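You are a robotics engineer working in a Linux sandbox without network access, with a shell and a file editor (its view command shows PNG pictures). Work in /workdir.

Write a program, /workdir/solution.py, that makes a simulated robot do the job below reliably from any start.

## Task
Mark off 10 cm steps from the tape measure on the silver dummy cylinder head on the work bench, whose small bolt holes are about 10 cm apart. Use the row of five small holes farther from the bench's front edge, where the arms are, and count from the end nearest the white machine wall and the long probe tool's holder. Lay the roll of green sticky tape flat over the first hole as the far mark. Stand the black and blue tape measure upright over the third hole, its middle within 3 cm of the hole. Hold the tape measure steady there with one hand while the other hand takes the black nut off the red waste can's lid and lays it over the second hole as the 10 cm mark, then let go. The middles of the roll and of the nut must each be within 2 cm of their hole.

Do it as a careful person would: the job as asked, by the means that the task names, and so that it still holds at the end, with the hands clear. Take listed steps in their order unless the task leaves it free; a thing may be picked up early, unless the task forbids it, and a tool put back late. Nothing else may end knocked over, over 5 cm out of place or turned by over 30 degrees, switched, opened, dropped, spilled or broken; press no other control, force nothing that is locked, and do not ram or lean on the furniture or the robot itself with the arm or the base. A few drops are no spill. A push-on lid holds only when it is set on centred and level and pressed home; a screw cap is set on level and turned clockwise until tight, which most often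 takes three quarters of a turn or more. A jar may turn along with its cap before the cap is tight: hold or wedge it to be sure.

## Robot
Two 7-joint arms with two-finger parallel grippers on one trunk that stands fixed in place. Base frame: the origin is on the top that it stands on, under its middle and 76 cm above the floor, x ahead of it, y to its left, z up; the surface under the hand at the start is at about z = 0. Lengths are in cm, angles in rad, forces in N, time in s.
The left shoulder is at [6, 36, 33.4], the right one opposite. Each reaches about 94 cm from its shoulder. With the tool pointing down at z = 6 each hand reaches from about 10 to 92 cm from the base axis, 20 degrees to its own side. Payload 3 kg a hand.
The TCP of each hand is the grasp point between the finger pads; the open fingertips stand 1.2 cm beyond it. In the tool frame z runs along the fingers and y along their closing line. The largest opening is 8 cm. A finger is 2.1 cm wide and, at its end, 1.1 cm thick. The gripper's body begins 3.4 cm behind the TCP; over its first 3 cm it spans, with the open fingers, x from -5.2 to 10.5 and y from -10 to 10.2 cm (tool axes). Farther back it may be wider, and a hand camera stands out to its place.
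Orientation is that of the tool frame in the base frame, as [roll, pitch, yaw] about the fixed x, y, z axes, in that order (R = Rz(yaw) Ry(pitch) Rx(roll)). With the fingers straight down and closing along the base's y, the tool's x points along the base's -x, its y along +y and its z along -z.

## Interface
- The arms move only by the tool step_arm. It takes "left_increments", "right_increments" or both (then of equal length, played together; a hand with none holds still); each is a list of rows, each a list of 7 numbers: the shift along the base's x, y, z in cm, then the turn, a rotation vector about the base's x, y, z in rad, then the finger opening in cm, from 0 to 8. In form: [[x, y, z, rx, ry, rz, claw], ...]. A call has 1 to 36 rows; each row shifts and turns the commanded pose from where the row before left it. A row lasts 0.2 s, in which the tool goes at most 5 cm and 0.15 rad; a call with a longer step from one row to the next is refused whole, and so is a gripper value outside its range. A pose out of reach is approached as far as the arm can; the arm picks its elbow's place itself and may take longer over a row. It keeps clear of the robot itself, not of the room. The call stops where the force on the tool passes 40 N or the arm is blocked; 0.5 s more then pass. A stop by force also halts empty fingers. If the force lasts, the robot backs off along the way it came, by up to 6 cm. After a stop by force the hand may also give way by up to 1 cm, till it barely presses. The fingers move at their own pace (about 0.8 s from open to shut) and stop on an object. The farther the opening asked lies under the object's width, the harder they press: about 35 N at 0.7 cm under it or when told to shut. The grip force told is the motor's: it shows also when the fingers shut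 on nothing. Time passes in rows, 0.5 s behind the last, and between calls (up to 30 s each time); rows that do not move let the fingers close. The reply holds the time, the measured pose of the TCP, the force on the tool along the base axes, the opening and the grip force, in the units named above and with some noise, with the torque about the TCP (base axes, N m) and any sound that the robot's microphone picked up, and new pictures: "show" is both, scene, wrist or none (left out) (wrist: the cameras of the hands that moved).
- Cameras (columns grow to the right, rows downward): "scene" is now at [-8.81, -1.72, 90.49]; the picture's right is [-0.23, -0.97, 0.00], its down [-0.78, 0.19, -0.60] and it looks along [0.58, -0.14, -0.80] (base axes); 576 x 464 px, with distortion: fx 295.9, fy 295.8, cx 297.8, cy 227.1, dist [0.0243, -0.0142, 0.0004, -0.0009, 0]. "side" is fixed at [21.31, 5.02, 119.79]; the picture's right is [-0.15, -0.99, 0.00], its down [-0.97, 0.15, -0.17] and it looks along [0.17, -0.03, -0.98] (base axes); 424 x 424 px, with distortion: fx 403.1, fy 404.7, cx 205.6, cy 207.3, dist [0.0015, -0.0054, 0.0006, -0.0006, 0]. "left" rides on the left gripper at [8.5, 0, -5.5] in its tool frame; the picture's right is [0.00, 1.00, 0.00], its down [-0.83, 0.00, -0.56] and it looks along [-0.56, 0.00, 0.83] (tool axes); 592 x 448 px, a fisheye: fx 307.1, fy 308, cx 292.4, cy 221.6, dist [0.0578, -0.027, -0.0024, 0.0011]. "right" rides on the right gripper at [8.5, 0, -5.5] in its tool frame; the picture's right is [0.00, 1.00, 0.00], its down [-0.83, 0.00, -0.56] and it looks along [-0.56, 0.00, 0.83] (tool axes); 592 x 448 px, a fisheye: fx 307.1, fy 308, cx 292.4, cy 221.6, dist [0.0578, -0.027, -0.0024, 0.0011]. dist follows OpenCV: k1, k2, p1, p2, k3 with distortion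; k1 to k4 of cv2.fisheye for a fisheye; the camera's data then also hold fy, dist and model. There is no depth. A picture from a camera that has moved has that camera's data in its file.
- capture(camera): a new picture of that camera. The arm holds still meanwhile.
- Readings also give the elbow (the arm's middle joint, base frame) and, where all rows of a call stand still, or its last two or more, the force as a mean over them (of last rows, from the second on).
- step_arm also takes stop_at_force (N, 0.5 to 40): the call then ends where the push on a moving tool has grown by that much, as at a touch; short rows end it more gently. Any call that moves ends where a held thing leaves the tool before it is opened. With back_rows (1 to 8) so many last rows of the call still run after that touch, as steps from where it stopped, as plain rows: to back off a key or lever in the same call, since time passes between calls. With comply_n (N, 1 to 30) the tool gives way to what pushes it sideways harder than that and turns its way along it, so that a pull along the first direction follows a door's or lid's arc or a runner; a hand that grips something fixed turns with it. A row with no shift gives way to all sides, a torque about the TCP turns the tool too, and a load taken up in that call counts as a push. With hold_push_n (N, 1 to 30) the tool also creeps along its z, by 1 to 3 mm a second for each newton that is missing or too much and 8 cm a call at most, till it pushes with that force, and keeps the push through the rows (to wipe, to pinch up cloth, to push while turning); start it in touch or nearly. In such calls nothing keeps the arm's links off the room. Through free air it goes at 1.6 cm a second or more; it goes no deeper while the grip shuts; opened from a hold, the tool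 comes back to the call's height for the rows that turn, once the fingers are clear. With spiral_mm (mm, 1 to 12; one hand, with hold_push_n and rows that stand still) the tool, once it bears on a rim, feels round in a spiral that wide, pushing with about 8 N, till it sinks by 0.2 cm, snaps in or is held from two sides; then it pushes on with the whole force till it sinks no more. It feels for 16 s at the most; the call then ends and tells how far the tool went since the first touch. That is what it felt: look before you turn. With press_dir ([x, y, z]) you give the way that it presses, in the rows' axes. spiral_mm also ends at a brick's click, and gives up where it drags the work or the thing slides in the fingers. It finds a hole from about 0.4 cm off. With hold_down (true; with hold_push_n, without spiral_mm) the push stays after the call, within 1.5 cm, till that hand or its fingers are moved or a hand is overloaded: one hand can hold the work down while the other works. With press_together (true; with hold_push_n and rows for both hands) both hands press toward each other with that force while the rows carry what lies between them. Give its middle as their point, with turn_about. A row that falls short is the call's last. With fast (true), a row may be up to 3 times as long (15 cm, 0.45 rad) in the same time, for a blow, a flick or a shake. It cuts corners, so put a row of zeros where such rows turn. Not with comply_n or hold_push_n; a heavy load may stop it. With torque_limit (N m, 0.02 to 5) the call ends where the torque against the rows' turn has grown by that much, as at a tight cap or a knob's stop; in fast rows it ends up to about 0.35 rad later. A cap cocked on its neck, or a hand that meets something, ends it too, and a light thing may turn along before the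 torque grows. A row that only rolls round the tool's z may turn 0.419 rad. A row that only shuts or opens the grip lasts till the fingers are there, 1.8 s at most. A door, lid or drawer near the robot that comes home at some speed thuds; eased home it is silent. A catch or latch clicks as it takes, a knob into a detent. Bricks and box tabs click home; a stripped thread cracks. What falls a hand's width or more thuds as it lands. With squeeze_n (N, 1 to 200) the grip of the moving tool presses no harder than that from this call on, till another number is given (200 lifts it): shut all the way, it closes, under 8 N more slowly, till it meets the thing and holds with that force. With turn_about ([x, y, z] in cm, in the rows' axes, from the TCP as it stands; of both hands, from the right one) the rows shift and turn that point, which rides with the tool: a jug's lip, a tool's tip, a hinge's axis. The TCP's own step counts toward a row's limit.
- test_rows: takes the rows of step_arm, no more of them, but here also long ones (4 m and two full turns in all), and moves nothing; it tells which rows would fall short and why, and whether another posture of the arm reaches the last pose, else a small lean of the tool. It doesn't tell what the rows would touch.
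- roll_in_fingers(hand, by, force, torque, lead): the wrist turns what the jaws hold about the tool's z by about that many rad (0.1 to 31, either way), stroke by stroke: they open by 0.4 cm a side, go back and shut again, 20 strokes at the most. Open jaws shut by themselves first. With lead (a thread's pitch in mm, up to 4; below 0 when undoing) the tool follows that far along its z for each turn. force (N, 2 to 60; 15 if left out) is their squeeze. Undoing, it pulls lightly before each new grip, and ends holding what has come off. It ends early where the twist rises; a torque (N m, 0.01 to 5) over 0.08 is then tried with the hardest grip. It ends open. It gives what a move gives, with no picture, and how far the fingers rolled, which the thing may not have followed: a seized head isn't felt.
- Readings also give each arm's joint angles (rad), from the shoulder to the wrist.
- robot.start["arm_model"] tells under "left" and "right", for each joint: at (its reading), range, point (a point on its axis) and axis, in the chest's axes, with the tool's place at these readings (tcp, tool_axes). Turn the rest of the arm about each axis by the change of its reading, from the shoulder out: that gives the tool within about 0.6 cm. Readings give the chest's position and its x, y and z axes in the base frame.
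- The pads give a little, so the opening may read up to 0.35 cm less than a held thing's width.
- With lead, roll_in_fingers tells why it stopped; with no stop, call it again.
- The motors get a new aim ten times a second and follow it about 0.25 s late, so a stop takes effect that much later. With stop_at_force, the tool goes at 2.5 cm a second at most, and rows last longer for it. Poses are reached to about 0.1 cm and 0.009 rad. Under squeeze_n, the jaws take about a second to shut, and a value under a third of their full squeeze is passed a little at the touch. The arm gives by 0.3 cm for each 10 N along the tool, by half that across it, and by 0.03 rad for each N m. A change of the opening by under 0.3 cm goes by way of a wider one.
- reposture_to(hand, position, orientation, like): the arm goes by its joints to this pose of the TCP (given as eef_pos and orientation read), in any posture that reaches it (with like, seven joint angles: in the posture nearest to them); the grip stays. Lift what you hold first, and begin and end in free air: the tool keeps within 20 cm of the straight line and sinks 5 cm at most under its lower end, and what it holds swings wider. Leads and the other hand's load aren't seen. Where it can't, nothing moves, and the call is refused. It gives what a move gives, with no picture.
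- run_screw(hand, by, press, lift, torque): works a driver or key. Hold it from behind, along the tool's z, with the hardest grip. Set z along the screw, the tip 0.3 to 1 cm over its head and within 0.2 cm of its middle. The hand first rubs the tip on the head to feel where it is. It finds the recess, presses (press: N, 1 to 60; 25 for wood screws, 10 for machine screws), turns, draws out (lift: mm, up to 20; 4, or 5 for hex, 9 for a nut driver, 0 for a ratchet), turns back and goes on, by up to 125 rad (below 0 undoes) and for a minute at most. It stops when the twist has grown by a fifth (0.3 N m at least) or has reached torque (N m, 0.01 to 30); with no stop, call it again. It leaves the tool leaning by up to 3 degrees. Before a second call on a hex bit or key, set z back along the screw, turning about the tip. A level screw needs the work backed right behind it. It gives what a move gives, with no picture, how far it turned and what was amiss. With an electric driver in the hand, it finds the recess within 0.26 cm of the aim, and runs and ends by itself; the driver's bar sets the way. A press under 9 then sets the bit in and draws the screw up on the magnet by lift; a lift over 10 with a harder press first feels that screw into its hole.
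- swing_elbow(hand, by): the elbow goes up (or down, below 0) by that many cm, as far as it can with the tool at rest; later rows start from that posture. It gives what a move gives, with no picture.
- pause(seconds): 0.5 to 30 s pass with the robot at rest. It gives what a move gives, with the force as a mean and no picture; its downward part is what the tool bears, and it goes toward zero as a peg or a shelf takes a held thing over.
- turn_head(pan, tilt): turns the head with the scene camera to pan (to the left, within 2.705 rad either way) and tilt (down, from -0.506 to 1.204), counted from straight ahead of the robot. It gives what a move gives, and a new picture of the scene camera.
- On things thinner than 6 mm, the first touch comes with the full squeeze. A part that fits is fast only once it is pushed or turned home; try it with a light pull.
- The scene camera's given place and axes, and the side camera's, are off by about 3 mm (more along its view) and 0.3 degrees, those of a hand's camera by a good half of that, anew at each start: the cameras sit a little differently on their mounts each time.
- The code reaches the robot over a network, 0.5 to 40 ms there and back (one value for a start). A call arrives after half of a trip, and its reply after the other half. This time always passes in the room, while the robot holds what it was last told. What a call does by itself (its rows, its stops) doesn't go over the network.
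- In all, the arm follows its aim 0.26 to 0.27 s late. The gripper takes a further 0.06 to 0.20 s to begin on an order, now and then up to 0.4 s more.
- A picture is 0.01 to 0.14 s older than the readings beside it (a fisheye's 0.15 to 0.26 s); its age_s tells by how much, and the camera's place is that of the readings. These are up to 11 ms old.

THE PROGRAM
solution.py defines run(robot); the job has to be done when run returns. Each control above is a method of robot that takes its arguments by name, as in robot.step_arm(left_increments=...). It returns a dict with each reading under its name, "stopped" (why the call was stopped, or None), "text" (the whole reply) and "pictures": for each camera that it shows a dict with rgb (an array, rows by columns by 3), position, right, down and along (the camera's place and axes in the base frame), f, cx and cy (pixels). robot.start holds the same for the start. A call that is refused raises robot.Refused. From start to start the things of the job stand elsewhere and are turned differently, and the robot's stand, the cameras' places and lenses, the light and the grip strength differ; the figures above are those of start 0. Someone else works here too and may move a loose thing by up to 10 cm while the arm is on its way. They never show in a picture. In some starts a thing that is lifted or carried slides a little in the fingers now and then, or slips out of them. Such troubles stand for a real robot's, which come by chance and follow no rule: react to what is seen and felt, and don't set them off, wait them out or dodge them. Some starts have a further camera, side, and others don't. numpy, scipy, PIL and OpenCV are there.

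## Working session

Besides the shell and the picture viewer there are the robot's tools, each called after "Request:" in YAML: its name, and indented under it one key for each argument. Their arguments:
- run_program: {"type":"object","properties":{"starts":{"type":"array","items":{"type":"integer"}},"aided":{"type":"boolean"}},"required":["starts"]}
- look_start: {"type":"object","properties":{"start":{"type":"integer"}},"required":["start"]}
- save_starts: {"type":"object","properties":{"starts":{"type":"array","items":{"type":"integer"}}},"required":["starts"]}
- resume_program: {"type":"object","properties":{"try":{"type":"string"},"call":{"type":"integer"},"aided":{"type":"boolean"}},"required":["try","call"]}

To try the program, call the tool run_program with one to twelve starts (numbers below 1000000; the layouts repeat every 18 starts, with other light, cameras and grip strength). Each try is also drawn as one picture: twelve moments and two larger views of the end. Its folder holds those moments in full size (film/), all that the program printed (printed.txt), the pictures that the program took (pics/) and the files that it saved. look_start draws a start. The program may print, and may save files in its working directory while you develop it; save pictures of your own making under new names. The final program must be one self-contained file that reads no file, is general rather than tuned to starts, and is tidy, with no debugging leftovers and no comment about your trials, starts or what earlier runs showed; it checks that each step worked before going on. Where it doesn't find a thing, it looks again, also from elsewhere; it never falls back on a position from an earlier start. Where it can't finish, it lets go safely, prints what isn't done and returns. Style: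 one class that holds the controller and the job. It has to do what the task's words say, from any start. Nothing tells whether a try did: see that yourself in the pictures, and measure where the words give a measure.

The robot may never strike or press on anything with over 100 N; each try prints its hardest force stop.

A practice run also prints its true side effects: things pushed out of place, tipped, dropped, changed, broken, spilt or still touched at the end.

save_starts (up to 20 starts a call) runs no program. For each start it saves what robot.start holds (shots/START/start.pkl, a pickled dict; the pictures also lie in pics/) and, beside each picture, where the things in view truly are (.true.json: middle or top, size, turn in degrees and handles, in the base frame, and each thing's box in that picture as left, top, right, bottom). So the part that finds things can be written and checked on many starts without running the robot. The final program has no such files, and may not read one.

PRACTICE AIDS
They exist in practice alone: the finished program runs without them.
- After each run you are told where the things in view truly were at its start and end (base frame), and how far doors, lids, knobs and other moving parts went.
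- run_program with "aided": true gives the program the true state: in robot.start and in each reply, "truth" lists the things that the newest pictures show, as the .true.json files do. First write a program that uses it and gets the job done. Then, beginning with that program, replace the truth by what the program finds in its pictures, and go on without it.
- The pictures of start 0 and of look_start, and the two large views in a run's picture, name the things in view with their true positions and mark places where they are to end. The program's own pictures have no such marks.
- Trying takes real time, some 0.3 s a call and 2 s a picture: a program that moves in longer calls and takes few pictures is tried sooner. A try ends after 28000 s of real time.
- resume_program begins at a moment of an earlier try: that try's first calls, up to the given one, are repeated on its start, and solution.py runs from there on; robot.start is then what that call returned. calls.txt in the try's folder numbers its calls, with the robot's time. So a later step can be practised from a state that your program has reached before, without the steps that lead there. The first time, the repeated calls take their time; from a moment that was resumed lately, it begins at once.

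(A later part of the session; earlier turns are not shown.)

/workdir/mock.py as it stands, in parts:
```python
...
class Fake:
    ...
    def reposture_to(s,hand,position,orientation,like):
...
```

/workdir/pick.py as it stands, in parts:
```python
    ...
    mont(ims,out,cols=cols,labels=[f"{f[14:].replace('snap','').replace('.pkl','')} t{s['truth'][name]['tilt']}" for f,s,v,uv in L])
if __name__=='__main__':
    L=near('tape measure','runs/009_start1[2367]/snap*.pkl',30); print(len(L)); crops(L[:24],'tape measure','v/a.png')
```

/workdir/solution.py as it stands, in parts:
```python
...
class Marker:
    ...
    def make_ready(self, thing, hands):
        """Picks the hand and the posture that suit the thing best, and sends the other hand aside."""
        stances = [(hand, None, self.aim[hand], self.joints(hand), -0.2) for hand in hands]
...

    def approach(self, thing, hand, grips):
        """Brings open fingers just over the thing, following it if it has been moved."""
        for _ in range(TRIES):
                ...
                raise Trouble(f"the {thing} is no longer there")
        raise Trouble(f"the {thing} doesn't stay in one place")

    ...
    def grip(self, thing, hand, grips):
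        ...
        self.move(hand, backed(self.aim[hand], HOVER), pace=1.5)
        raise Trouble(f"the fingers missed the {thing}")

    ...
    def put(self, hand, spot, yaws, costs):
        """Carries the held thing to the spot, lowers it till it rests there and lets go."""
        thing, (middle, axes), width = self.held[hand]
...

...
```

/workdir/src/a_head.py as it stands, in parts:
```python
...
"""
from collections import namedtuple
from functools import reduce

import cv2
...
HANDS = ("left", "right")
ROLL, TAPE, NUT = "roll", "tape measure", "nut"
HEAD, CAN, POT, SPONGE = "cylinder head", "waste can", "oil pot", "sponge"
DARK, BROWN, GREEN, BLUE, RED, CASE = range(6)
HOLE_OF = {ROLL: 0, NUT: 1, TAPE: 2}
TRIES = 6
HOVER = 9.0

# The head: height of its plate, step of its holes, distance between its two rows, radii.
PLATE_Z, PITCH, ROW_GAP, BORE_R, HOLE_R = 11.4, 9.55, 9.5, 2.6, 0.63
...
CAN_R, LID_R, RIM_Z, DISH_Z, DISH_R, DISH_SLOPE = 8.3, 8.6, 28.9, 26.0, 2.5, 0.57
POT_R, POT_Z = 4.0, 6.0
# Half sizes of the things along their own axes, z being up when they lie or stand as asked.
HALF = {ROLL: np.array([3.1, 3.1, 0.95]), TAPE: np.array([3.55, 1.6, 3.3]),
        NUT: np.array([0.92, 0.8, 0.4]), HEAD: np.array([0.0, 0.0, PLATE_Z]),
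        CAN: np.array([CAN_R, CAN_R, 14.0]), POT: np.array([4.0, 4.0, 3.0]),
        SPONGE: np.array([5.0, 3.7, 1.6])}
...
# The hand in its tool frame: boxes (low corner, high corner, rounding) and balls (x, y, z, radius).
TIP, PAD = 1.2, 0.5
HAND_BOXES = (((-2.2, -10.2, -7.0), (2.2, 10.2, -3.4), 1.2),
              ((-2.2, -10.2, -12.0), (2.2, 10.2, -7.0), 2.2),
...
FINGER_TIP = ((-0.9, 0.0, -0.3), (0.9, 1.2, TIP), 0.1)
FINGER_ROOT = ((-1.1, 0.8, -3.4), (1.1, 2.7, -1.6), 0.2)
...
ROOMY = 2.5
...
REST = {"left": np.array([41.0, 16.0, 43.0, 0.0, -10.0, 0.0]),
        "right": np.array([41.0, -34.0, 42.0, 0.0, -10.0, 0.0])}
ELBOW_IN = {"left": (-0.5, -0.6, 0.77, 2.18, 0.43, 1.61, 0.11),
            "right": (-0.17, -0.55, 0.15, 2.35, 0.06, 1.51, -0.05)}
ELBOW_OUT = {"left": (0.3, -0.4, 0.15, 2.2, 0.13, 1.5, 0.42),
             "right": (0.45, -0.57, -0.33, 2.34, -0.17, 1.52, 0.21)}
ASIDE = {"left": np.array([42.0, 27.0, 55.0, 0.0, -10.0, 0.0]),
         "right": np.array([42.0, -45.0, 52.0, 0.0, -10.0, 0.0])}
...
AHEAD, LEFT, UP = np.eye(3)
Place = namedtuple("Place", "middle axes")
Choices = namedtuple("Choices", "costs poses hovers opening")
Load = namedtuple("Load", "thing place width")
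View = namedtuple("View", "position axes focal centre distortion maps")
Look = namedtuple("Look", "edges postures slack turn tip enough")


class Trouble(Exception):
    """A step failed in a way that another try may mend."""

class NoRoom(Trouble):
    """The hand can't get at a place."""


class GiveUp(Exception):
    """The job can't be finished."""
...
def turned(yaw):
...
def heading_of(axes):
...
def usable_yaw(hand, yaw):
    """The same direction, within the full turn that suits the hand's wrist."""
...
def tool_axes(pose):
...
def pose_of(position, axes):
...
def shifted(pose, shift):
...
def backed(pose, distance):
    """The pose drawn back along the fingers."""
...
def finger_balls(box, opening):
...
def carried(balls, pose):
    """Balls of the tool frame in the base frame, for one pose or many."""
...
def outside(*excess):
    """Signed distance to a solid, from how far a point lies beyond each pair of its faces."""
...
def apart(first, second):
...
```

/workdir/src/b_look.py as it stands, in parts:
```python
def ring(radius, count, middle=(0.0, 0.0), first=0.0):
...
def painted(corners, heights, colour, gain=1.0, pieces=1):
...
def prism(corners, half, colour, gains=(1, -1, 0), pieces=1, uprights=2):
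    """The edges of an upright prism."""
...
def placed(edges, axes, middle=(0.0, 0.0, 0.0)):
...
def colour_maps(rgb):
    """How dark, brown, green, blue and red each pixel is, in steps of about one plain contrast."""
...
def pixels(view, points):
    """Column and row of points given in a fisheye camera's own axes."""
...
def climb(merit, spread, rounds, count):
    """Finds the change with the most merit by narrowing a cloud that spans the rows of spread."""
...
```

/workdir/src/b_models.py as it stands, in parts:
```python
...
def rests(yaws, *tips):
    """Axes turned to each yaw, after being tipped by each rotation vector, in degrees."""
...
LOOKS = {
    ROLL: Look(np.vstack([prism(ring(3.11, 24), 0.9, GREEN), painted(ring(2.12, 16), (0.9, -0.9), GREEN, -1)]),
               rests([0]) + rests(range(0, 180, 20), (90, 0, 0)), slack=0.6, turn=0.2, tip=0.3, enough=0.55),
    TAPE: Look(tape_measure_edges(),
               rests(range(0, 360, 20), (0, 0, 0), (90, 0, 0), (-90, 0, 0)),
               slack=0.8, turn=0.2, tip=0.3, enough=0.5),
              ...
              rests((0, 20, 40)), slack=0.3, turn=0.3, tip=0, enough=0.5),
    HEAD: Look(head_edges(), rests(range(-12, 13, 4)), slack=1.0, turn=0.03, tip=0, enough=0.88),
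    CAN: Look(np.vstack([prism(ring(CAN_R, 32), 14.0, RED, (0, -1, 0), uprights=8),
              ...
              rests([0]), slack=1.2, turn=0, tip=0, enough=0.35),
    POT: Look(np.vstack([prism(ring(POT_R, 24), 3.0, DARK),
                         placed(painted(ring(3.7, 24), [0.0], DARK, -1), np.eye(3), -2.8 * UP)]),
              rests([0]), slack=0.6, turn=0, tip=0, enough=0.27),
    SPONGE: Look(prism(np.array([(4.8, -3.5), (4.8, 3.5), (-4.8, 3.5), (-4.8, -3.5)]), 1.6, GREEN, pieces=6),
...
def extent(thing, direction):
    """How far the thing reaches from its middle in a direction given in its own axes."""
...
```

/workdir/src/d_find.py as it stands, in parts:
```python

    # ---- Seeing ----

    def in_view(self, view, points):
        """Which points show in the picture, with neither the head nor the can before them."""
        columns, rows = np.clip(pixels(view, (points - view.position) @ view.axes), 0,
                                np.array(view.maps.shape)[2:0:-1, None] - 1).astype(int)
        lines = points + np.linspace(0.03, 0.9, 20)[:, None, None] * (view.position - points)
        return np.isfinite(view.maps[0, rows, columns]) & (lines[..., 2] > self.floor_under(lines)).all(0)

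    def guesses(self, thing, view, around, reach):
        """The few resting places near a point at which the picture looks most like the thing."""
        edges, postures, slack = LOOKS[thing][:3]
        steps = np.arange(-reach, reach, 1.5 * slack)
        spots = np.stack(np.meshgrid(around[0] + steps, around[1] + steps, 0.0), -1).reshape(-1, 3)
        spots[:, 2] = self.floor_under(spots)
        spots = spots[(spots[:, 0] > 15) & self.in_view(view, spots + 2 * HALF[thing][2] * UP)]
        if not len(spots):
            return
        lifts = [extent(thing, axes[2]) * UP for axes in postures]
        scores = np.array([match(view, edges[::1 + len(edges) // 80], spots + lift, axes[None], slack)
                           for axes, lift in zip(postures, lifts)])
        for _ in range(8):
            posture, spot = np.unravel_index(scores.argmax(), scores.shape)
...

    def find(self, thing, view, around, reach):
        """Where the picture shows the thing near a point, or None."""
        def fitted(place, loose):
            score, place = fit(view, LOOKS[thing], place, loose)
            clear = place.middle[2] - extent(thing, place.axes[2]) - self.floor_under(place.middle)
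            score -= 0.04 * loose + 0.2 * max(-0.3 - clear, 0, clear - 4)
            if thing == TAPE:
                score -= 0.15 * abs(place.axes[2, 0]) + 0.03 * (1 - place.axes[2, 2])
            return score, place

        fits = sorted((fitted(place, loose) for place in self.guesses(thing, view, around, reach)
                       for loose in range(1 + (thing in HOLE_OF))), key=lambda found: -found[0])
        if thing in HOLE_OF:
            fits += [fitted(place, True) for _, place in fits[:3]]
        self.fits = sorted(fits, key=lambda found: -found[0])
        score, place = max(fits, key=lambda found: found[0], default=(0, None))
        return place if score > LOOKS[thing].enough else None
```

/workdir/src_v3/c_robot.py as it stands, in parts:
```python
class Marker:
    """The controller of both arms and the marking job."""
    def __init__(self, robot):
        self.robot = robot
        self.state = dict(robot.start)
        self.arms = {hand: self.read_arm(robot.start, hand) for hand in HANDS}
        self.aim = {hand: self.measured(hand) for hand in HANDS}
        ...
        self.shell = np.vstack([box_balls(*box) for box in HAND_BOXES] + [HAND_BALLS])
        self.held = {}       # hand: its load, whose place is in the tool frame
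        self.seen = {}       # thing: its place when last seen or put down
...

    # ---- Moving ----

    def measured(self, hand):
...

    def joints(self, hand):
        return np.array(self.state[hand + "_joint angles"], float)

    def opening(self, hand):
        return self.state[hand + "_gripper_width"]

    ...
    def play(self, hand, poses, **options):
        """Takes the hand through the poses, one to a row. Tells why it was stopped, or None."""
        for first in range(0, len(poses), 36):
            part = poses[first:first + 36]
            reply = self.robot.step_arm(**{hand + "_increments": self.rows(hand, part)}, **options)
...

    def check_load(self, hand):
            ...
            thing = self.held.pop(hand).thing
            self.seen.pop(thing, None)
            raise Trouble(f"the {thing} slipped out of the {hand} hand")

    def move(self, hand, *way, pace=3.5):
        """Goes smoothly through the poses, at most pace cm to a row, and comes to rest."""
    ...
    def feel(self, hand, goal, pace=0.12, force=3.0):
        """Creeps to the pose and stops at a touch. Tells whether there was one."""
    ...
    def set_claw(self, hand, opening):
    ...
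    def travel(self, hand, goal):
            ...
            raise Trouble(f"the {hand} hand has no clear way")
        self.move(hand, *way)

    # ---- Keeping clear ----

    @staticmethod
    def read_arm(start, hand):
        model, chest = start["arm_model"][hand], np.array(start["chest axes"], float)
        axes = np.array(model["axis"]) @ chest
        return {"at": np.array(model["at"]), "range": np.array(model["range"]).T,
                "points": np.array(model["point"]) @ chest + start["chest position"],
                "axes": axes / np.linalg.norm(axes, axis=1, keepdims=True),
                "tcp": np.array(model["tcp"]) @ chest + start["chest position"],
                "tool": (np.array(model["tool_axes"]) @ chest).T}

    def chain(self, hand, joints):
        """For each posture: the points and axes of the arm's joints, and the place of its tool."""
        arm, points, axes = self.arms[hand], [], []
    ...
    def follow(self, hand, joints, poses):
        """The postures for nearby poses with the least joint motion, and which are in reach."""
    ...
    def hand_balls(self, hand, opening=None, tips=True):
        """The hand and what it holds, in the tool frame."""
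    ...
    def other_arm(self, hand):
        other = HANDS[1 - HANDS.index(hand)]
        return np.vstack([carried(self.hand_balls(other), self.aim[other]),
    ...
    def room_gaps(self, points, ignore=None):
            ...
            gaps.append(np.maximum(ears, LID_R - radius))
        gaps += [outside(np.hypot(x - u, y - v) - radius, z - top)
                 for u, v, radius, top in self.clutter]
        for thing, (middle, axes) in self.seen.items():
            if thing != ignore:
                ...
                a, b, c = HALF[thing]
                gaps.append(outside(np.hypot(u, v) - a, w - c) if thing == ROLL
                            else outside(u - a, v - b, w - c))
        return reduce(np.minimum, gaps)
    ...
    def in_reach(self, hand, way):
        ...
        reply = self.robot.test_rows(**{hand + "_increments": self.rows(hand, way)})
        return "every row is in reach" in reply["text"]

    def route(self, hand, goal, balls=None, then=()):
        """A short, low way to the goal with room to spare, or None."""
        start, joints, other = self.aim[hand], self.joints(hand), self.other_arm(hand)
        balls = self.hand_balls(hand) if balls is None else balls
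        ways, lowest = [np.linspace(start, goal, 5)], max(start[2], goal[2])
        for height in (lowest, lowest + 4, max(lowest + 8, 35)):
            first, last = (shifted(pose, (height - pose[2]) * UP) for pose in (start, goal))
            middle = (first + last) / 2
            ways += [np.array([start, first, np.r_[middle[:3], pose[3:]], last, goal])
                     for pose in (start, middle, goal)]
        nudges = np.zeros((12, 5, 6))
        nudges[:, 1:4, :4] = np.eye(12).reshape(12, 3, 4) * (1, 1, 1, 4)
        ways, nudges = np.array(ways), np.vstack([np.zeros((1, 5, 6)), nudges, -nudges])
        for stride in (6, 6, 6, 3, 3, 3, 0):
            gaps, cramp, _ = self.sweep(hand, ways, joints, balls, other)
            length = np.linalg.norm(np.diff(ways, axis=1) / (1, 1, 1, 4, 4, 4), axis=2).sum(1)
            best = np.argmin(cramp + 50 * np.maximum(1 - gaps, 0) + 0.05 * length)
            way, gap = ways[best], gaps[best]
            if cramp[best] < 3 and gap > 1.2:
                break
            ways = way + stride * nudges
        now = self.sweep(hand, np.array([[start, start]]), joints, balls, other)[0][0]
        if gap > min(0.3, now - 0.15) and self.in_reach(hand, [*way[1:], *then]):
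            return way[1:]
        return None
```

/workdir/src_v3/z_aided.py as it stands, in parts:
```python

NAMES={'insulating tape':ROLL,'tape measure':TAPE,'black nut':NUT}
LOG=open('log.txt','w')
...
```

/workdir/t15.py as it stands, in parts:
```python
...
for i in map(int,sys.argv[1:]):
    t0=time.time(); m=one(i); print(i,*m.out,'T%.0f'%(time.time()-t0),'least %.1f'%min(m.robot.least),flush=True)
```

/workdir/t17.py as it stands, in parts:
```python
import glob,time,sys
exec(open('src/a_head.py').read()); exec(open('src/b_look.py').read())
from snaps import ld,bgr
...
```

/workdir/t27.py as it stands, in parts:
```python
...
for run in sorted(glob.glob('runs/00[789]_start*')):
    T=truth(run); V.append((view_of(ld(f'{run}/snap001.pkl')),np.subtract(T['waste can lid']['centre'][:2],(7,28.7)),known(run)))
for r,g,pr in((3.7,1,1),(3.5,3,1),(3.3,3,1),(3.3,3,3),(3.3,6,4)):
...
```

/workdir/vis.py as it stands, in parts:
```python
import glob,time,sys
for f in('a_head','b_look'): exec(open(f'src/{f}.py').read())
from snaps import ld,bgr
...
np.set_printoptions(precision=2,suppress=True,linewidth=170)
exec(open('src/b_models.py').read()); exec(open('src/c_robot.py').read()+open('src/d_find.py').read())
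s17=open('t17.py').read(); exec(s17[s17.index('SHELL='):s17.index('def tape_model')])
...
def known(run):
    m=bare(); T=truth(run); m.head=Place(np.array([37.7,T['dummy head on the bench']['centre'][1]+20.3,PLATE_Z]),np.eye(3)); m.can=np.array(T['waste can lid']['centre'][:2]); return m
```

```bash
cd /workdir && python3 - <<'E'
p='src/a_head.py'; s=open(p).read()
s=s.replace("from collections import namedtuple\n","from collections import namedtuple\nfrom contextlib import suppress\n")
s=s.replace('''HOLE_OF = {ROLL: 0, NUT: 1, TAPE: 2}
TRIES = 6
HOVER = 9.0
''','''# The marks in the order of the task: the hole of each, and how far from it its middle may end.
HOLE_OF = {ROLL: 0, TAPE: 2, NUT: 1}
TOLERANCE = {ROLL: 2.0, TAPE: 3.0, NUT: 2.0}
TRIES, MOST_LOOKS, MOST_STEPS = 6, 16, 40
HOVER, LIFT = 9.0, 2.5
''')
s=s.replace("POT_R, POT_Z = 4.0, 6.0\n","")
s=s.replace("TIP, PAD = 1.2, 0.5\n","TIP, PAD, THROAT = 1.2, 0.5, 3.3\nCAMERA = np.array([8.5, 0.0, -5.5])\n")
s=s.replace('''class NoRoom(Trouble):
    """The hand can't get at a place."""


''','')
s=s.replace('''Look = namedtuple("Look", "edges postures slack turn tip enough")
''','''Look = namedtuple("Look", "edges postures slack turn tip enough")
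Grip = namedtuple("Grip", "lines opening leans twists slants sides tip")
''')
s=s.rstrip('\n')+'''


def combinations(*choices):
    return (column.ravel() for column in np.meshgrid(*choices))


def other_hand(hand):
    return HANDS[1 - HANDS.index(hand)]
'''
open(p,'w').write(s)

p='src/b_models.py'; s=open(p).read()
s=s.replace('''prism(ring(POT_R, 24), 3.0, DARK),
                         placed(painted(ring(3.7, 24), [0.0], DARK, -1), np.eye(3), -2.8 * UP)]),
              rests([0]), slack=0.6, turn=0, tip=0, enough=0.27)''','''prism(ring(4.0, 24), 3.0, DARK),
                         placed(painted(ring(3.5, 24), [0.0], DARK, -3), np.eye(3), -2.8 * UP)]),
              rests([0]), slack=0.7, turn=0, tip=0, enough=0.33)''').replace("enough=0.88","enough=0.84")
s=s.rstrip('\n')+'''


def round_lines(count, first, width, play):
    return np.c_[ring(1.0, count, first=first), np.tile((0.0, width, play, 0.0), (count, 1))]


# How each mark is handled. A line is one along which the fingers may close, in the thing's axes,
# with its width there, how far the pads may sit off its middle, and a cost. Twists and slants turn
# the fingers off that line. A side is one that may be up when the thing is set down, with a cost,
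# and tip is how far off level it may then come down and still settle.
EITHER_SIDE = np.array([(0, 0, 1, 0), (0, 0, -1, 0)])
GRIPS = {
    ROLL: Grip(round_lines(36, 0, 6.1, 0.6), opening=8.0, leans=range(-45, 46, 5), twists=[0],
               slants=[0], sides=EITHER_SIDE, tip=40),
    TAPE: Grip(np.array([(0, 1, 0, 3.2, 1.8, 0), (0, -1, 0, 3.2, 1.8, 0), (1, 0, 0, 7.0, 0.4, 2),
                         (-1, 0, 0, 7.0, 0.4, 2), (0, 0, 1, 6.6, 0.6, 2), (0, 0, -1, 6.6, 0.6, 2)]),
               opening=8.0, leans=range(-55, 56, 5), twists=[0], slants=(0, -8, 8, -16, 16),
               sides=np.array([(0, 0, 1, 0), (0, 1, 0, 6), (0, -1, 0, 6)]), tip=12),
    NUT: Grip(round_lines(6, 30, 1.55, 0.35), opening=3.0, leans=(4, 8, 16, 24, 32, -16, -24, -32),
              twists=(0, -12, 12, -24, 24), slants=[0], sides=EITHER_SIDE, tip=16),
}


def landing_leans(thing, axes):
    """From a thing's axes in the tool frame: the lean that turns each side up, and its cost."""
    sides = GRIPS[thing].sides
    x, y, z = np.moveaxis(axes @ sides[:, :3].T, -2, 0)
    leans = np.degrees(np.arctan2(-x, -z))
    return leans, np.where((abs(y) < 0.6) & (abs(leans) < 50 + GRIPS[thing].tip), sides[:, 3], np.inf)


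def load_of(thing, place, pose):
    """The load that the fingers make of a thing as they close and square it between them."""
    tool, lines = tool_axes(pose), GRIPS[thing].lines
    axes = tool.T @ place.axes
    line = lines[np.argmax(lines[:, :3] @ axes[1])]
    squaring = Rotation.from_rotvec(np.cross(axes @ line[:3], LEFT)).as_matrix()
    return Load(thing, Place((place.middle - pose[:3]) @ tool * (1, 0, 1), squaring @ axes), line[3])


def has_moved(thing, before, now, leeway):
    """Tells whether a thing is shifted or turned so far that its grip has to be chosen anew."""
    lines = GRIPS[thing].lines[:, :3]
    agreement = (lines @ before.axes.T @ now.axes @ lines.T).max(1).min()
    return (np.linalg.norm(now.middle - before.middle) > leeway * min(0.6 * HALF[thing][0], 1.0)
            or agreement < np.cos(leeway * np.radians(12)))


def parting(load):
    """The opening that sets a load free."""
    return min(8.0, load.width + min(load.width, 3.0))


'''
open(p,'w').write(s)

p='src/c_robot.py'; s=open(p).read()
a=s.index("        self.held = {}"); b=s.index("    # ---- Moving ----")
s=s[:a]+'''        self.head = None          # the first hole; x across the rows, y along them to the left
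        self.can = None
        self.seen = {}            # thing: its place when last seen
        self.clues = {}           # thing: the point where it was last known to be
        self.held = {}            # hand: its load, whose place is in the tool frame
        self.unlaid = set(HOLE_OF)
        self.steadying = False    # whether the right hand holds the tape measure steady
        self.inspected = False
        self.mover = "right"
        self.attempt = None       # the pose that the present step hangs on
        self.shunned = []         # poses that did not serve

'''+s[b:]
s=s.replace('''        for first in range(0, len(poses), 36):
            part''','''        self.mover = hand
        for first in range(0, len(poses), 36):
            part''')
s=s.replace('''            self.seen.pop(thing, None)
            raise Trouble(f"the {thing} slipped''','''            self.clues[thing], self.attempt = self.aim[hand][:3], None
            raise Trouble(f"the {thing} slipped''')
s=s.replace('''        self.move(hand, *way)

    # ---- Keeping''','''        self.move(hand, *way)

    def rest(self, hand, posture):
        """Takes the open hand to its place over the bench and the arm into a posture."""
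        self.travel(hand, REST[hand])
        self.set_claw(hand, 8.0)
        self.state.update(self.robot.reposture_to(
            hand=hand, position=self.state[hand + "_eef_pos"],
            orientation=self.state[hand + "_orientation"], like=list(posture)))
        self.aim[hand] = self.measured(hand)

    def free_hands(self):
        return [hand for hand in HANDS
                if hand not in self.held and not (self.steadying and hand == "right")]

    # ---- Keeping''')
s=s.replace("other = HANDS[1 - HANDS.index(hand)]","other = other_hand(hand)")
s=s.replace('''        gaps += [outside(np.hypot(x - u, y - v) - radius, z - top)
                 for u, v, radius, top in self.clutter]
''','')
s=s.replace("if thing == ROLL\n","if thing in (ROLL, POT)\n")
a=s.index("    def route(")
s=s[:a]+'''    def route(self, hand, goal, balls=None, then=()):
        """A short, low way to the goal with room to spare, or None."""
        def judged(ways):
            gaps, cramp, _ = self.sweep(hand, ways, joints, balls, other)
            length = np.linalg.norm(np.diff(ways, axis=1) / (1, 1, 1, 4, 4, 4), axis=2).sum(1)
            return cramp + 50 * np.maximum(1 - gaps, 0) + 0.05 * length, gaps, cramp

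        start = shifted(self.aim[hand], (hand in self.held) * LIFT * UP)
        joints, other = self.joints(hand), self.other_arm(hand)
        balls = self.hand_balls(hand) if balls is None else balls
        ways, lowest = [np.linspace(start, goal, 5)], max(start[2], goal[2])
        for height in (lowest, lowest + 4, max(lowest + 8, 35)):
            first, last = (shifted(pose, (height - pose[2]) * UP) for pose in (start, goal))
            middle = (first + last) / 2
            ways += [np.array([start, first, np.r_[middle[:3], pose[3:]], last, goal])
                     for pose in (start, middle, goal)]
        costs, gaps, cramp = judged(np.array(ways))
        best = costs.argmin()
        way, gap = ways[best], gaps[best]
        if cramp[best] > 3 or gap < 1.2:
            nudges = np.zeros((12, 5, 6))
            nudges[:, 1:4, :4] = np.eye(12).reshape(12, 3, 4) * (5, 5, 5, 15)
            bend = climb(lambda bends, _: -judged(way + bends.reshape(-1, 5, 6))[0],
                         nudges.reshape(12, -1), rounds=12, count=48)
            ways = np.array([way, way + bend.reshape(5, 6)])
            costs, gaps, _ = judged(ways)
            way, gap = ways[costs.argmin()], gaps[costs.argmin()]
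        now = self.sweep(hand, np.array([[start, start]]), joints, balls, other)[0][0]
        if gap > min(0.3, now - 0.15) and self.in_reach(hand, [*way, *then]):
            return way
        return None

    def rate(self, hand, thing, choices, start, joints, other):
        """The best choice that leaves room for the arm: its cost, its index and a posture near it."""
        costs, poses, hovers, opening = choices
        for pose in self.shunned:
            costs = costs + 2.0 * (np.linalg.norm((poses - pose) / (3, 3, 3, 25, 15, 15), axis=1) < 1)
        body, tips = self.hand_balls(hand, opening, tips=False), finger_balls(FINGER_TIP, opening)
        best = (np.inf, None, None)
        for part in np.array_split(np.argsort(costs), len(costs) // 120 + 1):
            part = part[costs[part] < best[0] - 0.1]
            if not len(part):
                break
            tip_gaps = self.clearance(carried(tips, shifted(poses[part], 0.6 * UP)), other, thing)
            gaps = self.clearance(carried(body, poses[part]), other, thing)
            least = costs[part] + 2 * np.maximum(0.6 - tip_gaps, 0)
            hopeful = (tip_gaps > 0.2) & (least + self.tightness(gaps) < best[0] - 0.1)
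            part, least = part[hopeful], least[hopeful]
            if len(part):
                ways = np.stack(np.broadcast_arrays(start, hovers[part]), 1)
                reach, _, postures = self.sweep(hand, ways, joints)
                ways = np.stack([hovers[part], poses[part], backed(poses[part], HOVER)], 1)
                gaps, _, postures = self.sweep(hand, ways, postures, body, other, thing)
                rates = least + self.tightness(np.minimum(gaps, reach))
                if rates.min() < best[0]:
                    best = (rates.min(), part[rates.argmin()], postures[rates.argmin()])
        return best

    @staticmethod
    def tightness(gaps):
        return np.where(gaps > 0.1, 1.5 * np.maximum(1 - gaps, 0) + 0.5 * np.maximum(ROOMY - gaps, 0), np.inf)

    def choose(self, hand, thing, choices):
        """The best pose at the thing that the hand can get to, and the way to hover over it."""
        for _ in range(3):
            _, index, _ = self.rate(hand, thing, choices, self.aim[hand], self.joints(hand),
                                    self.other_arm(hand))
            if index is None:
                break
            self.attempt = pose = choices.poses[index]
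            way = self.route(hand, choices.hovers[index], self.hand_balls(hand, choices.opening), [pose])
            if way is not None:
                return pose, way
            self.shunned.append(pose)
        raise Trouble(f"the {hand} hand has no room at the {thing}")
'''
open(p,'w').write(s)

p='src/d_find.py'; s=open(p).read()
a=s.index("    def in_view("); b=s.index("    def find(")
s='''
    # ---- Seeing ----

    def look(self, hand):
        """A view through the hand's camera, blanked where it shows the hand itself."""
        picture = self.robot.capture(camera=hand)["pictures"][hand]
        position = np.array(picture["position"])
        axes = np.array([picture["right"], picture["down"], picture["along"]]).T
        view = View(position, axes, (picture["f"], picture["fy"]), (picture["cx"], picture["cy"]),
                    picture["dist"], colour_maps(picture["rgb"]))
        hidden = np.ones(view.maps.shape[1:], np.uint8)
        hidden[2:int(picture["cy"] + picture["fy"] / 2), 2:-2] = 0
        balls = np.vstack([finger_balls(box, self.opening(hand)) for box in (FINGER_TIP, FINGER_ROOT)])
        for side in (-1, 1):
            finger = carried(balls[side * balls[:, 1] > 0], self.measured(hand))[:, :3]
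            hull = cv2.convexHull(np.int32(np.column_stack(pixels(view, (finger - position) @ axes))))
            cv2.fillConvexPoly(hidden, hull, 1)
            cv2.polylines(hidden, [hull], True, 1, 30)
        view.maps[:, hidden > 0] = np.nan
        return view

'''+s[a:b]+'''    def find(self, thing, view, around, reach):
        """Notes and returns the place where the view shows the thing near a point, or None."""
        def fitted(place, loose):
            score, place = fit(view, LOOKS[thing], place, loose)
            clear = place.middle[2] - extent(thing, -place.axes[2]) - self.floor_under(place.middle)
            score -= 0.04 * loose + 0.2 * max(-0.3 - clear, 0, clear - 4)
            if thing == TAPE:
                score -= 0.15 * abs(place.axes[2, 0]) + 0.03 * (1 - place.axes[2, 2])
            if last and apart(place.middle, last[0].middle) < 1.5:
                score += 0.04
            return score, place

        last = [self.seen.pop(thing)] if thing in self.seen else []
        fits = sorted((fitted(place, loose) for place in [*last, *self.guesses(thing, view, around, reach)]
                       for loose in range(1 + (thing in HOLE_OF))), key=lambda found: -found[0])
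        if thing in HOLE_OF:
            fits += [fitted(place, True) for _, place in fits[:3]]
        self.fits = sorted(fits, key=lambda found: -found[0])
        score, place = max(fits, key=lambda found: found[0], default=(0, None))
        if score > LOOKS[thing].enough:
            self.seen[thing], self.clues[thing] = place, place.middle
        return self.seen.get(thing)

    def sight(self, thing, hand):
        """Looks again at a thing that was last seen near the hand."""
        return self.find(thing, self.look(hand), self.seen[thing].middle, 12)

    def lookouts(self, thing, hand, spot, distance):
        """Poses from which the hand's camera sees a spot at a slant."""
        yaw, lean, farther = combinations(np.arange(0, 360, 20), (-20, -6, 6, 18), (0, 4, 8))
        poses = np.c_[np.tile(spot, (len(yaw), 1)), usable_yaw(hand, yaw), lean, 0 * yaw]
        poses = backed(poses, distance + farther[:, None])
        cameras = poses[:, :3] + tool_axes(poses) @ CAMERA
        lines = spot + np.linspace(0.15, 0.9, 12)[:, None, None] * (cameras - spot)
        blind = self.room_gaps(lines, thing).min(0) < 0.5
        costs = 0.004 * abs(poses[:, 3] - self.aim[hand][3]) + 0.02 * abs(lean - 6) + 0.1 * farther
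        return Choices(costs + 3 * blind, poses, poses, self.claw[hand])

    def look_at(self, thing, spot, distance):
        """A view of a spot by the nearest free hand that can get there, or None."""
        for hand in sorted(self.free_hands(), key=lambda hand: apart(self.aim[hand], spot)):
            with suppress(Trouble):
                self.move(hand, *self.choose(hand, thing, self.lookouts(thing, hand, spot, distance))[1])
                self.set_claw(hand, 8.0)
                return self.look(hand)
        return None

    def search(self, thing):
        """Looks for a thing from place after place, outward from where it was last known to be."""
        distance, reach = 8 + 4 * HALF[thing][0], 9 + 3 * HALF[thing][0]
        clue = self.clues.get(thing, self.hole(thing) + 15 * AHEAD)
        spots = np.column_stack([*combinations(*[np.arange(-90, 91, 3)] * 2, 0)]) + clue
        spots[:, 2] = self.floor_under(spots) + HALF[thing][2]
        spots = spots[(abs(spots[:, 0] - 47) < 27) & (self.room_gaps(spots + 5 * UP) > 0)]
        odds = 1 / (1 + (np.linalg.norm((spots - clue)[:, :2], axis=1) / 6) ** 3)
        for _ in range(MOST_LOOKS):
            spot = spots[odds.argmax()]
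            view = self.look_at(thing, spot, distance)
            offsets = np.linalg.norm(spots - spot, axis=1)
            odds[offsets < 5] *= 0.7 if view else 0.05
            if view:
                if self.find(thing, view, spot, reach):
                    return
                odds[(offsets < reach) & self.in_view(view, spots)] *= 0.15
                self.shunned.append(self.attempt)
        raise GiveUp(f"the {thing} is nowhere to be seen")

    def survey(self):
        """Finds the head, the can and the things round them from high over the bench."""
        views = {}
        for hand in HANDS:
            self.rest(hand, ELBOW_IN[hand])
        for shift in ((0, 0, 0), (0, 8, 2), (0, -10, 2), (5, 0, 6)):
            for hand, things in (("left", (CAN, POT, SPONGE, ROLL)), ("right", (HEAD, TAPE))):
                missing = [thing for thing in things if thing not in self.seen]
                if missing:
                    self.travel(hand, shifted(REST[hand], shift))
                    views[hand] = self.look(hand)
                for thing in missing:
                    self.find(thing, views[hand], self.aim[hand], 40)
        for thing in (HEAD, CAN):
            if thing not in self.seen:
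                raise GiveUp(f"the {thing} is nowhere to be seen")
        self.head, self.can = self.seen.pop(HEAD), self.seen.pop(CAN).middle[:2]
        self.clues[NUT] = np.r_[self.can, DISH_Z]
        self.find(NUT, views["left"], self.can, LID_R)
'''
s=s.replace("extent(thing, axes[2]) * UP","extent(thing, -axes[2]) * UP")
open(p,'w').write(s)
E
cat > src/e_job.py <<'E'

    # ---- Taking and putting ----

    def hole(self, thing):
        return self.head.middle - HOLE_OF[thing] * PITCH * self.head.axes[:, 1]

    def grips(self, thing, hand, place):
        """The ways to grip a thing as it rests, such that it can be set down again."""
        lines, opening, leans, twists, slants, _, _ = GRIPS[thing]
        directions = lines[:, :3] @ place.axes.T
        line, lean, twist, slant, share = combinations(
            np.flatnonzero(abs(directions[:, 2]) < 0.6), leans, twists, slants, (0, 0.55, 1, -0.55))
        (x, y, z), (play, costs) = directions[line].T, lines[line, 4:].T
        yaw = usable_yaw(hand, np.degrees(np.arctan2(-x, y)) + twist)
        side = np.degrees(np.arcsin(z)) + slant
        poses = np.c_[np.tile(place.middle, (len(yaw), 1)), yaw, lean, side]
        tools = tool_axes(poses)
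        back = PAD + np.maximum(extent(thing, -tools[..., 2] @ place.axes) - THROAT + play / 2, 0)
        poses = shifted(poses, (share * play)[:, None] * tools[..., 0] - back[:, None] * tools[..., 2])
        tips = carried(finger_balls(FINGER_TIP, 2 * HALF[thing][1] + 0.5), poses)
        floor = np.maximum(self.floor_under(tips), place.middle[2] - extent(thing, -place.axes[2]))
        rise = np.maximum((floor - tips[..., 2] + tips[..., 3]).max(1) + 0.3 * (thing != NUT), 0)
        poses = shifted(poses, rise[:, None] * UP)
        needs, landing = landing_leans(thing, tools.swapaxes(1, 2) @ place.axes)
        costs = (costs + 0.012 * abs(lean) + 0.1 * abs(side) + 0.06 * abs(slant) + 0.05 * abs(twist)
                 + 0.003 * abs(yaw) + 0.6 * abs(share * play) + 1.6 * rise / HALF[thing][2]
                 + (landing + 0.04 * np.maximum(abs(needs) - 20, 0)).min(1))
        return Choices(np.where(rise < 1.6, costs, np.inf), poses, backed(poses, HOVER), opening)

    @staticmethod
    def holds(thing, hand, place):
        """The ways to hold the standing tape measure that leave the second hole free."""
        lean, yaw = combinations((12, 15, 18), usable_yaw(hand, heading_of(place.axes) % 180))
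        poses = np.c_[place.middle + 1.5 * UP - 0.8 * turned(yaw)[..., 0], yaw, lean, 0 * yaw]
        return Choices(0.1 * abs(lean - 18), poses, backed(poses, HOVER), 6.0)

    def landings(self, hand, load, spot):
        """The ways to set a load down on a spot; the tape measure is to stand along the row."""
        thing, (middle, axes), _ = load
        leans, costs = landing_leans(thing, axes)
        side, turn, share = combinations(np.flatnonzero(np.isfinite(costs)), np.arange(0, 360, 5),
                                         np.linspace(-1, 1, 9))
        yaw = usable_yaw(hand, heading_of(self.head.axes) + turn)
        lean = leans[side] + share * GRIPS[thing].tip
        poses = np.c_[np.tile(spot, (len(yaw), 1)), yaw, lean, 0 * yaw]
        tools = tool_axes(poses)
        landed = tools @ axes
        poses = shifted(poses, extent(thing, -landed[:, 2])[:, None] * UP - tools @ middle)
        costs = costs[side] + 2.5 * abs(share) + 0.003 * abs(yaw) + 0.03 * np.maximum(abs(lean) - 20, 0)
        if thing == TAPE:
            askew = np.arccos(np.minimum(abs(landed[..., 0] @ self.head.axes[:, 1]), 1))
            costs += np.minimum(6 * askew, 3) + 2 * np.maximum(landed[:, 0, 2], 0)
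        return Choices(costs, poses, shifted(poses, LIFT * UP), parting(load))

    def prospect(self, thing, hand, start, joints):
        """The cost of taking a thing to its hole from a stance."""
        other = self.other_arm(hand) if self.steadying else None
        choices = self.grips(thing, hand, self.seen[thing])
        cost, index, joints = self.rate(hand, thing, choices, start, joints, other)
        if index is None:
            return np.inf
        landings = self.landings(hand, load_of(thing, self.seen[thing], choices.poses[index]),
                                 self.hole(thing))
        return cost + min(self.rate(hand, thing, landings, choices.hovers[index], joints, other)[0], 20)

    def make_ready(self, thing):
        """Picks the hand and the posture that suit the thing best, and sends the other hand aside."""
        stances = [(hand, posture) for hand in self.free_hands()
                   for posture in (None, ELBOW_IN[hand], ELBOW_OUT[hand])]
        costs = [(self.prospect(thing, hand, self.aim[hand], self.joints(hand)) if posture is None
                  else self.prospect(thing, hand, REST[hand], np.array(posture)) + 0.3) + (hand == "left")
                 for hand, posture in stances]
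        if np.isinf(min(costs)):
            del self.seen[thing]
            raise Trouble(f"there is no room for a hand at the {thing}")
        hand, posture = stances[int(np.argmin(costs))]
        if other_hand(hand) in self.free_hands():
            self.travel(other_hand(hand), ASIDE[other_hand(hand)])
        if posture is not None:
            self.rest(hand, posture)
        return hand

    def approach(self, thing, hand, grips):
        """Brings open fingers just over the thing, following it if it has been moved."""
        for attempt in range(TRIES):
            place = self.seen[thing]
            choices = grips(thing, hand, place)
            chosen, way = self.choose(hand, thing, choices)
            self.set_claw(hand, choices.opening)
            self.move(hand, *way)
            pose, along = chosen, tool_axes(chosen)[:, 2]
            depth = (chosen[:3] - place.middle) @ along + extent(thing, -along @ place.axes) + TIP
            for back in (HOVER, max(depth + 1, LIFT)):
                self.move(hand, backed(pose, back), pace=1.5)
                now = self.sight(thing, hand)
                if now is None or has_moved(thing, place, now, 1 + attempt / 3):
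                    self.move(hand, backed(pose, HOVER))
                    break
                pose = shifted(chosen, now.middle - place.middle)
            else:
                self.move(hand, backed(pose, back), pace=1.0)
                return pose
            if now is None:
                raise Trouble(f"the {thing} is no longer where it was")
        raise Trouble(f"the {thing} doesn't stay in one place")

    def grip(self, thing, hand, grips):
        """Closes the hand on the thing where it rests, and returns it as a load."""
        pose, opening = self.approach(thing, hand, grips), self.claw[hand]
        if thing == NUT:
            self.feel(hand, shifted(pose, UP), pace=0.25)
            self.feel(hand, shifted(pose, -0.5 * UP), pace=0.08, force=2.5)
            self.set_claw(hand, 2.1)
            self.feel(hand, shifted(self.aim[hand], -0.6 * UP), pace=0.06, force=2.5)
            self.move(hand, shifted(self.aim[hand], 0.06 * UP))
        else:
            self.feel(hand, pose, pace=0.25, force=4.0)
        if self.aim[hand][2] < pose[2] + max(0.6, 0.3 * HALF[thing][2]):
            self.set_claw(hand, 0.0)
            load = load_of(thing, self.seen[thing], self.measured(hand))
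            if abs(self.opening(hand) - load.width) < 0.4 + 0.04 * load.width:
                return load
        self.set_claw(hand, opening)
        self.move(hand, backed(self.aim[hand], HOVER), pace=1.5)
        raise Trouble(f"the fingers missed the {thing}")

    def put(self, hand, spot):
        """Carries the held thing to the spot, lowers it till it rests there and lets go."""
        load = self.held[hand]
        pose, way = self.choose(hand, load.thing, self.landings(hand, load, spot))
        self.move(hand, *way, pace=2.5)
        self.feel(hand, shifted(pose, UP), pace=0.25)
        self.set_down(hand, shifted(pose, -2 * UP))

    def set_down(self, hand, lowest):
        """Lowers the load till it sinks no more, opens the fingers and draws them back."""
        for _ in range(TRIES):
            before = self.aim[hand][2]
            if not self.feel(hand, lowest, pace=0.1) or before - self.aim[hand][2] < 0.1:
                break
        load, now = self.held.pop(hand), self.measured(hand)
        self.seen[load.thing] = Place(now[:3] + tool_axes(now) @ load.place.middle,
                                      tool_axes(now) @ load.place.axes)
        self.clues[load.thing] = self.seen[load.thing].middle
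        self.set_claw(hand, parting(load))
        self.move(hand, backed(self.aim[hand], HOVER), pace=1.5)

    def put_back(self, hand):
        """Returns the load to where it was taken from, or else sets it down under the hand."""
        thing = self.held[hand].thing
        spot = self.clues[thing] - HALF[thing][2] * UP
        with suppress(Trouble):
            self.put(hand, spot)
        if hand in self.held:
            self.set_down(hand, shifted(self.aim[hand], -self.aim[hand][2] * UP))

    # ---- The job ----

    def in_place(self, thing):
        """Tells whether the thing was laid and is seen to rest over its hole the right way up."""
        if thing in self.unlaid or thing not in self.seen:
            return False
        middle, axes = self.seen[thing]
        squareness = abs(axes[2, 2])
        if thing == TAPE:
            squareness = min(axes[2, 2], abs(axes[:, 0] @ self.head.axes[:, 1]))
        return (apart(middle, self.hole(thing)) < 0.7 * TOLERANCE[thing] and squareness > 0.95
                and abs(middle[2] - PLATE_Z - HALF[thing][2]) < 1.2)

    def bring(self, thing):
        """Takes the thing, puts it over its hole and looks whether it lies there."""
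        self.inspected = False
        hand = self.make_ready(thing)
        self.held[hand] = self.grip(thing, hand, self.grips)
        del self.seen[thing]
        self.unlaid.add(thing)
        self.put(hand, self.hole(thing))
        place = self.sight(thing, hand)
        if place is None or apart(place.middle, self.hole(thing)) < 0.5 * TOLERANCE[thing]:
            self.unlaid.remove(thing)

    def steady_tape(self):
        self.travel("left", ASIDE["left"])
        self.rest("right", ELBOW_OUT["right"])
        self.grip(TAPE, "right", self.holds)
        self.steadying = True

    def release_tape(self):
        """Lets go of the tape measure once the other hand is out of the way."""
        with suppress(Trouble):
            self.travel("left", REST["left"])
        self.steadying = False
        self.set_claw("right", 6.0)
        self.move("right", backed(self.aim["right"], HOVER), pace=1.5)

    def inspect(self):
        """Looks over all three marks."""
        view = self.look_at(NUT, self.hole(NUT), 16)
        for thing in HOLE_OF if view else ():
            self.find(thing, view, self.hole(thing), 12)
        self.inspected = True

    def missing(self):
        return [thing for thing in HOLE_OF if not self.in_place(thing)]

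    def step(self):
        """Does the first part of the job that isn't done."""
        missing = self.missing()
        if self.steadying and (missing != [NUT] or self.opening("right") < HALF[TAPE][1]):
            self.release_tape()
        elif not missing:
            self.inspect()
        elif missing[0] not in self.seen:
            self.search(missing[0])
        elif missing == [NUT] and not self.steadying:
            self.steady_tape()
        else:
            self.bring(missing[0])

    def recover(self):
        """After a trouble: shuns the pose that failed and gets the hand empty and clear."""
        hand = self.mover
        if self.attempt is not None:
            self.shunned.append(self.attempt)
        if hand in self.held:
            self.put_back(hand)
        elif hand in self.free_hands() and self.room_gaps(self.aim[hand][None, :3])[0] < 10:
            self.feel(hand, backed(self.aim[hand], 6), pace=0.5, force=8.0)

    def work(self):
        self.survey()
        for _ in range(MOST_STEPS):
            if self.inspected and not self.missing():
                return
            self.attempt = None
            try:
                self.step()
            except self.troubles as trouble:
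                print(f"Trying again: {trouble}.")
                with suppress(*self.troubles):
                    self.recover()
        raise GiveUp("too many tries have failed")

    def withdraw(self):
        """Lets go of all that the hands hold and takes them clear."""
        for hand in list(self.held):
            with suppress(*self.troubles):
                self.put_back(hand)
        with suppress(*self.troubles):
            if self.steadying:
                self.release_tape()
        for hand in HANDS:
            with suppress(*self.troubles):
                self.travel(hand, REST[hand])

    def run(self):
        try:
            self.work()
        except (GiveUp, *self.troubles) as reason:
            print(f"Giving up: {reason}.")
        self.withdraw()
        for thing in self.missing():
            print(f"Not done: the {thing} isn't seen over hole {HOLE_OF[thing] + 1}.")
        if not self.missing():
            print("Done: the roll, the nut and the tape measure mark the first three holes.")
E
python3 - <<'E'
p='/workdir/src/c_robot.py'; s=open(p).read()
s=s.replace("        self.robot = robot\n","        self.robot = robot\n        self.troubles = (Trouble, robot.Refused)\n")
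open(p,'w').write(s)
E
cat > src/f_run.py <<'E'


def run(robot):
    Marker(robot).run()
E
cat v/t23.log
```

```text
(no output)
```

```bash
cd /workdir && cat > mock.py <<'E'
import sys, pickle, time, numpy as np
from cam import load
src=''.join(open(f'src/{f}.py').read() for f in('a_head','b_look','b_models','c_robot','d_find','e_job'))
exec(compile(src,'all','exec')); open('v/all.py','w').write(src)
np.set_printoptions(precision=2,suppress=True,linewidth=170)
class Fake:
    class Refused(Exception): pass
    def __init__(s,i):
        s.start,_,s.T=load(i); s.m=None; s.floor=-5; s.least=[]
    def test_rows(s,**k): return {'text':'every row is in reach'}
    def reposture_to(s,hand,position,orientation,like):
        q=np.array([like],float)
        for _ in range(5): q,ok=s.m.follow(hand,q,s.m.aim[hand][None])
        s.m.out.append('[%s]'%('in' if tuple(like)==ELBOW_IN[hand] else 'out'))
        return {hand+'_joint angles':q[0].tolist()}
    def step_arm(s,left_increments=None,right_increments=None,stop_at_force=None):
        h='left' if left_increments else 'right'; m=s.m; q=m.joints(h)[None]; p=m.aim[h][:3].copy(); R=tool_axes(m.aim[h]); other=m.other_arm(h)
        for r in left_increments or right_increments:
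            assert np.linalg.norm(r[:3])<=5 and np.linalg.norm(r[3:6])<=0.15,r
            p+=r[:3]; R=Rotation.from_rotvec(r[3:6]).as_matrix()@R
            q,ok=m.follow(h,q,pose_of(p,R)[None])
            if not ok[0]: print('   unreachable',p)
            body=np.concatenate([carried(m.shell,pose_of(p,R)[None]),m.arm_balls(h,q)],1); seen=m.seen; m.seen={}
            s.least.append(m.clearance(body,other)[0]); m.seen=seen
            if stop_at_force and p[2]<s.floor: break
        w=r[6] if r[6]>0 else s.w
        return {'stopped':'touch' if stop_at_force and p[2]<s.floor else None,h+'_eef_pos':p.tolist(),h+'_orientation':Rotation.from_matrix(R).as_euler('xyz').tolist(),h+'_joint angles':q[0].tolist(),h+'_gripper_width':w}
class M(Marker):
    over={}; only=None; ways=False
    def survey(s):
        T=s.robot.T
        for h in HANDS: s.rest(h,ELBOW_IN[h])
        c=T['dummy head on the bench']['centre']; s.head=Place(np.array([37.8,c[1]+20.3,PLATE_Z]),np.eye(3))
        s.can=np.array(T['waste can lid']['centre'][:2]); s.out.clear()
        s.seen[POT]=Place(np.r_[s.can-(7,28.7),3],np.eye(3)); s.seen[SPONGE]=Place(np.r_[s.can-(12,18.7),1.6],turned(90))
        for n,k in{'insulating tape':ROLL,'tape measure':TAPE,'black nut':NUT}.items():
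            s.seen[k]=Place(np.array(T[n]['centre']),turned(T[n]['yaw']))
        for k,p in s.over.items():
            for t in HOLE_OF:
                if t==k: break
                s.seen[t]=Place(s.hole(t)+HALF[t][2]*UP,turned(90)); s.unlaid.remove(t)
            s.seen[k]=Place(p.middle+s.head.middle[1]*LEFT,p.axes)
        s.clues={k:p.middle for k,p in s.seen.items()}
    def missing(s):
        r=Marker.missing(s); return [] if s.over and s.head is not None and not set(r)&set(s.over) else r
    def sight(s,t,h):
        if t in s.unlaid and apart(s.seen[t].middle,s.hole(t))<1:
            a=s.seen[t].axes; k=abs(a[2]).argmax(); a=Rotation.align_vectors(UP,a[:,k]*np.sign(a[2,k]))[0].as_matrix()@a
            s.seen[t]=Place(np.r_[s.seen[t].middle[:2],PLATE_Z+extent(t,-a[2])],a)
        return s.seen.get(t)
    def look(s,h): return None
    def search(s,t): raise GiveUp('search')
    def make_ready(s,t):
        t0=time.time(); h=Marker.make_ready(s,t); s.out.append('r%.0fs'%(time.time()-t0)); return h
    def choose(s,h,t,ch):
        t0=time.time(); p,way=Marker.choose(s,h,t,ch); op=ch.opening
        land=h in s.held
        if not land and t in s.seen: s.robot.w=load_of(t,s.seen[t],p).width
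        s.robot.floor=p[2] if t==NUT or land else -5
        g,_,q=s.sweep(h,np.array([way]),s.joints(h),s.hand_balls(h,op),s.other_arm(h)); g2,_,q=s.sweep(h,np.array([[way[-1],p]]),q,s.hand_balls(h,op,tips=False),s.other_arm(h),t)
        s.out.append(('->' if land else '| '+t[:4]+' '+h[0]+'%.1f'%s.robot.w)+f'{np.round(p[3:]).astype(int).tolist()} '+(f'{np.round(way[:,:3]).astype(int).tolist() if s.ways else ""} top{max(w[2] for w in way):.0f} ' if land else '')+f'{g[0]:.1f}/{g2[0]:.1f} {time.time()-t0:.0f}s'+(f' z{p[2]:.2f}' if t==NUT and not land else '')); return p,way
    def recover(s): raise GiveUp('trouble')
    def withdraw(s):
        if not s.over: Marker.withdraw(s)
def one(i,over={},ways=False):
    f=Fake(i); m=globals()["M"](f); f.m=m; m.out=[]; m.over=over; m.ways=ways
    m.run()
    return m
if __name__=='__main__':
  for i in map(int,sys.argv[1:]):
    t0=time.time(); m=one(i,ways=True); print(i,*m.out,'T%.0f'%(time.time()-t0),'least %.1f'%min(m.robot.least),flush=True)
E
OMP_NUM_THREADS=1 timeout 570 python3 mock.py 0 11; cat v/t23.log
```

```text
0 18 47 ok 47 bad 0 score [0.72 0.84 0.88] false [0.24 0.36 0.41] mean [-0.03  0.17  0.04] sd [0.11 0.14 0.09] yaw sd 0.7 dt 4.0
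18 25 38 ok 38 bad 4 score [0.75 0.83 0.9 ] false [0.24 0.31 0.37] mean [-0.04  0.21 -0.01] sd [0.13 0.24 0.14] yaw sd 0.5 dt 4.3
25 36 1 ok 1 bad 0 score [0.77 0.77 0.77] false [0. 0. 0.] mean [ 0.46  0.08 -0.48] sd [0. 0. 0.] yaw sd 0.0 dt 4.9
36 60 26 ok 26 bad 4 score [0.42 0.65 0.78] false [0.29 0.37 0.38] mean [-0.02  0.03 -0.19] sd [0.31 0.21 0.53] yaw sd 4.4 dt 4.5Traceback (most recent call last):
  File "/workdir/mock.py", line 71, in <module>
    t0=time.time(); m=one(i,ways=True); print(i,*m.out,'T%.0f'%(time.time()-t0),'least %.1f'%min(m.robot.least),flush=True)
                      ~~~^^^^^^^^^^^^^
  File "/workdir/mock.py", line 67, in one
    m.run()
    ~~~~~^^
  File "all", line 1163, in run
  File "all", line 1142, in work
  File "all", line 1123, in step
  File "all", line 1078, in bring
  File "/workdir/mock.py", line 54, in make_ready
    t0=time.time(); h=Marker.make_ready(s,t); s.out.append('r%.0fs'%(time.time()-t0)); return h
                      ~~~~~~~~~~~~~~~~~^^^^^
  File "all", line 975, in make_ready
  File "all", line 963, in prospect
  File "all", line 926, in grips
  File "all", line 625, in floor_under
ValueError: operands could not be broadcast together with shapes (2736,16,4) (3,) 
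```

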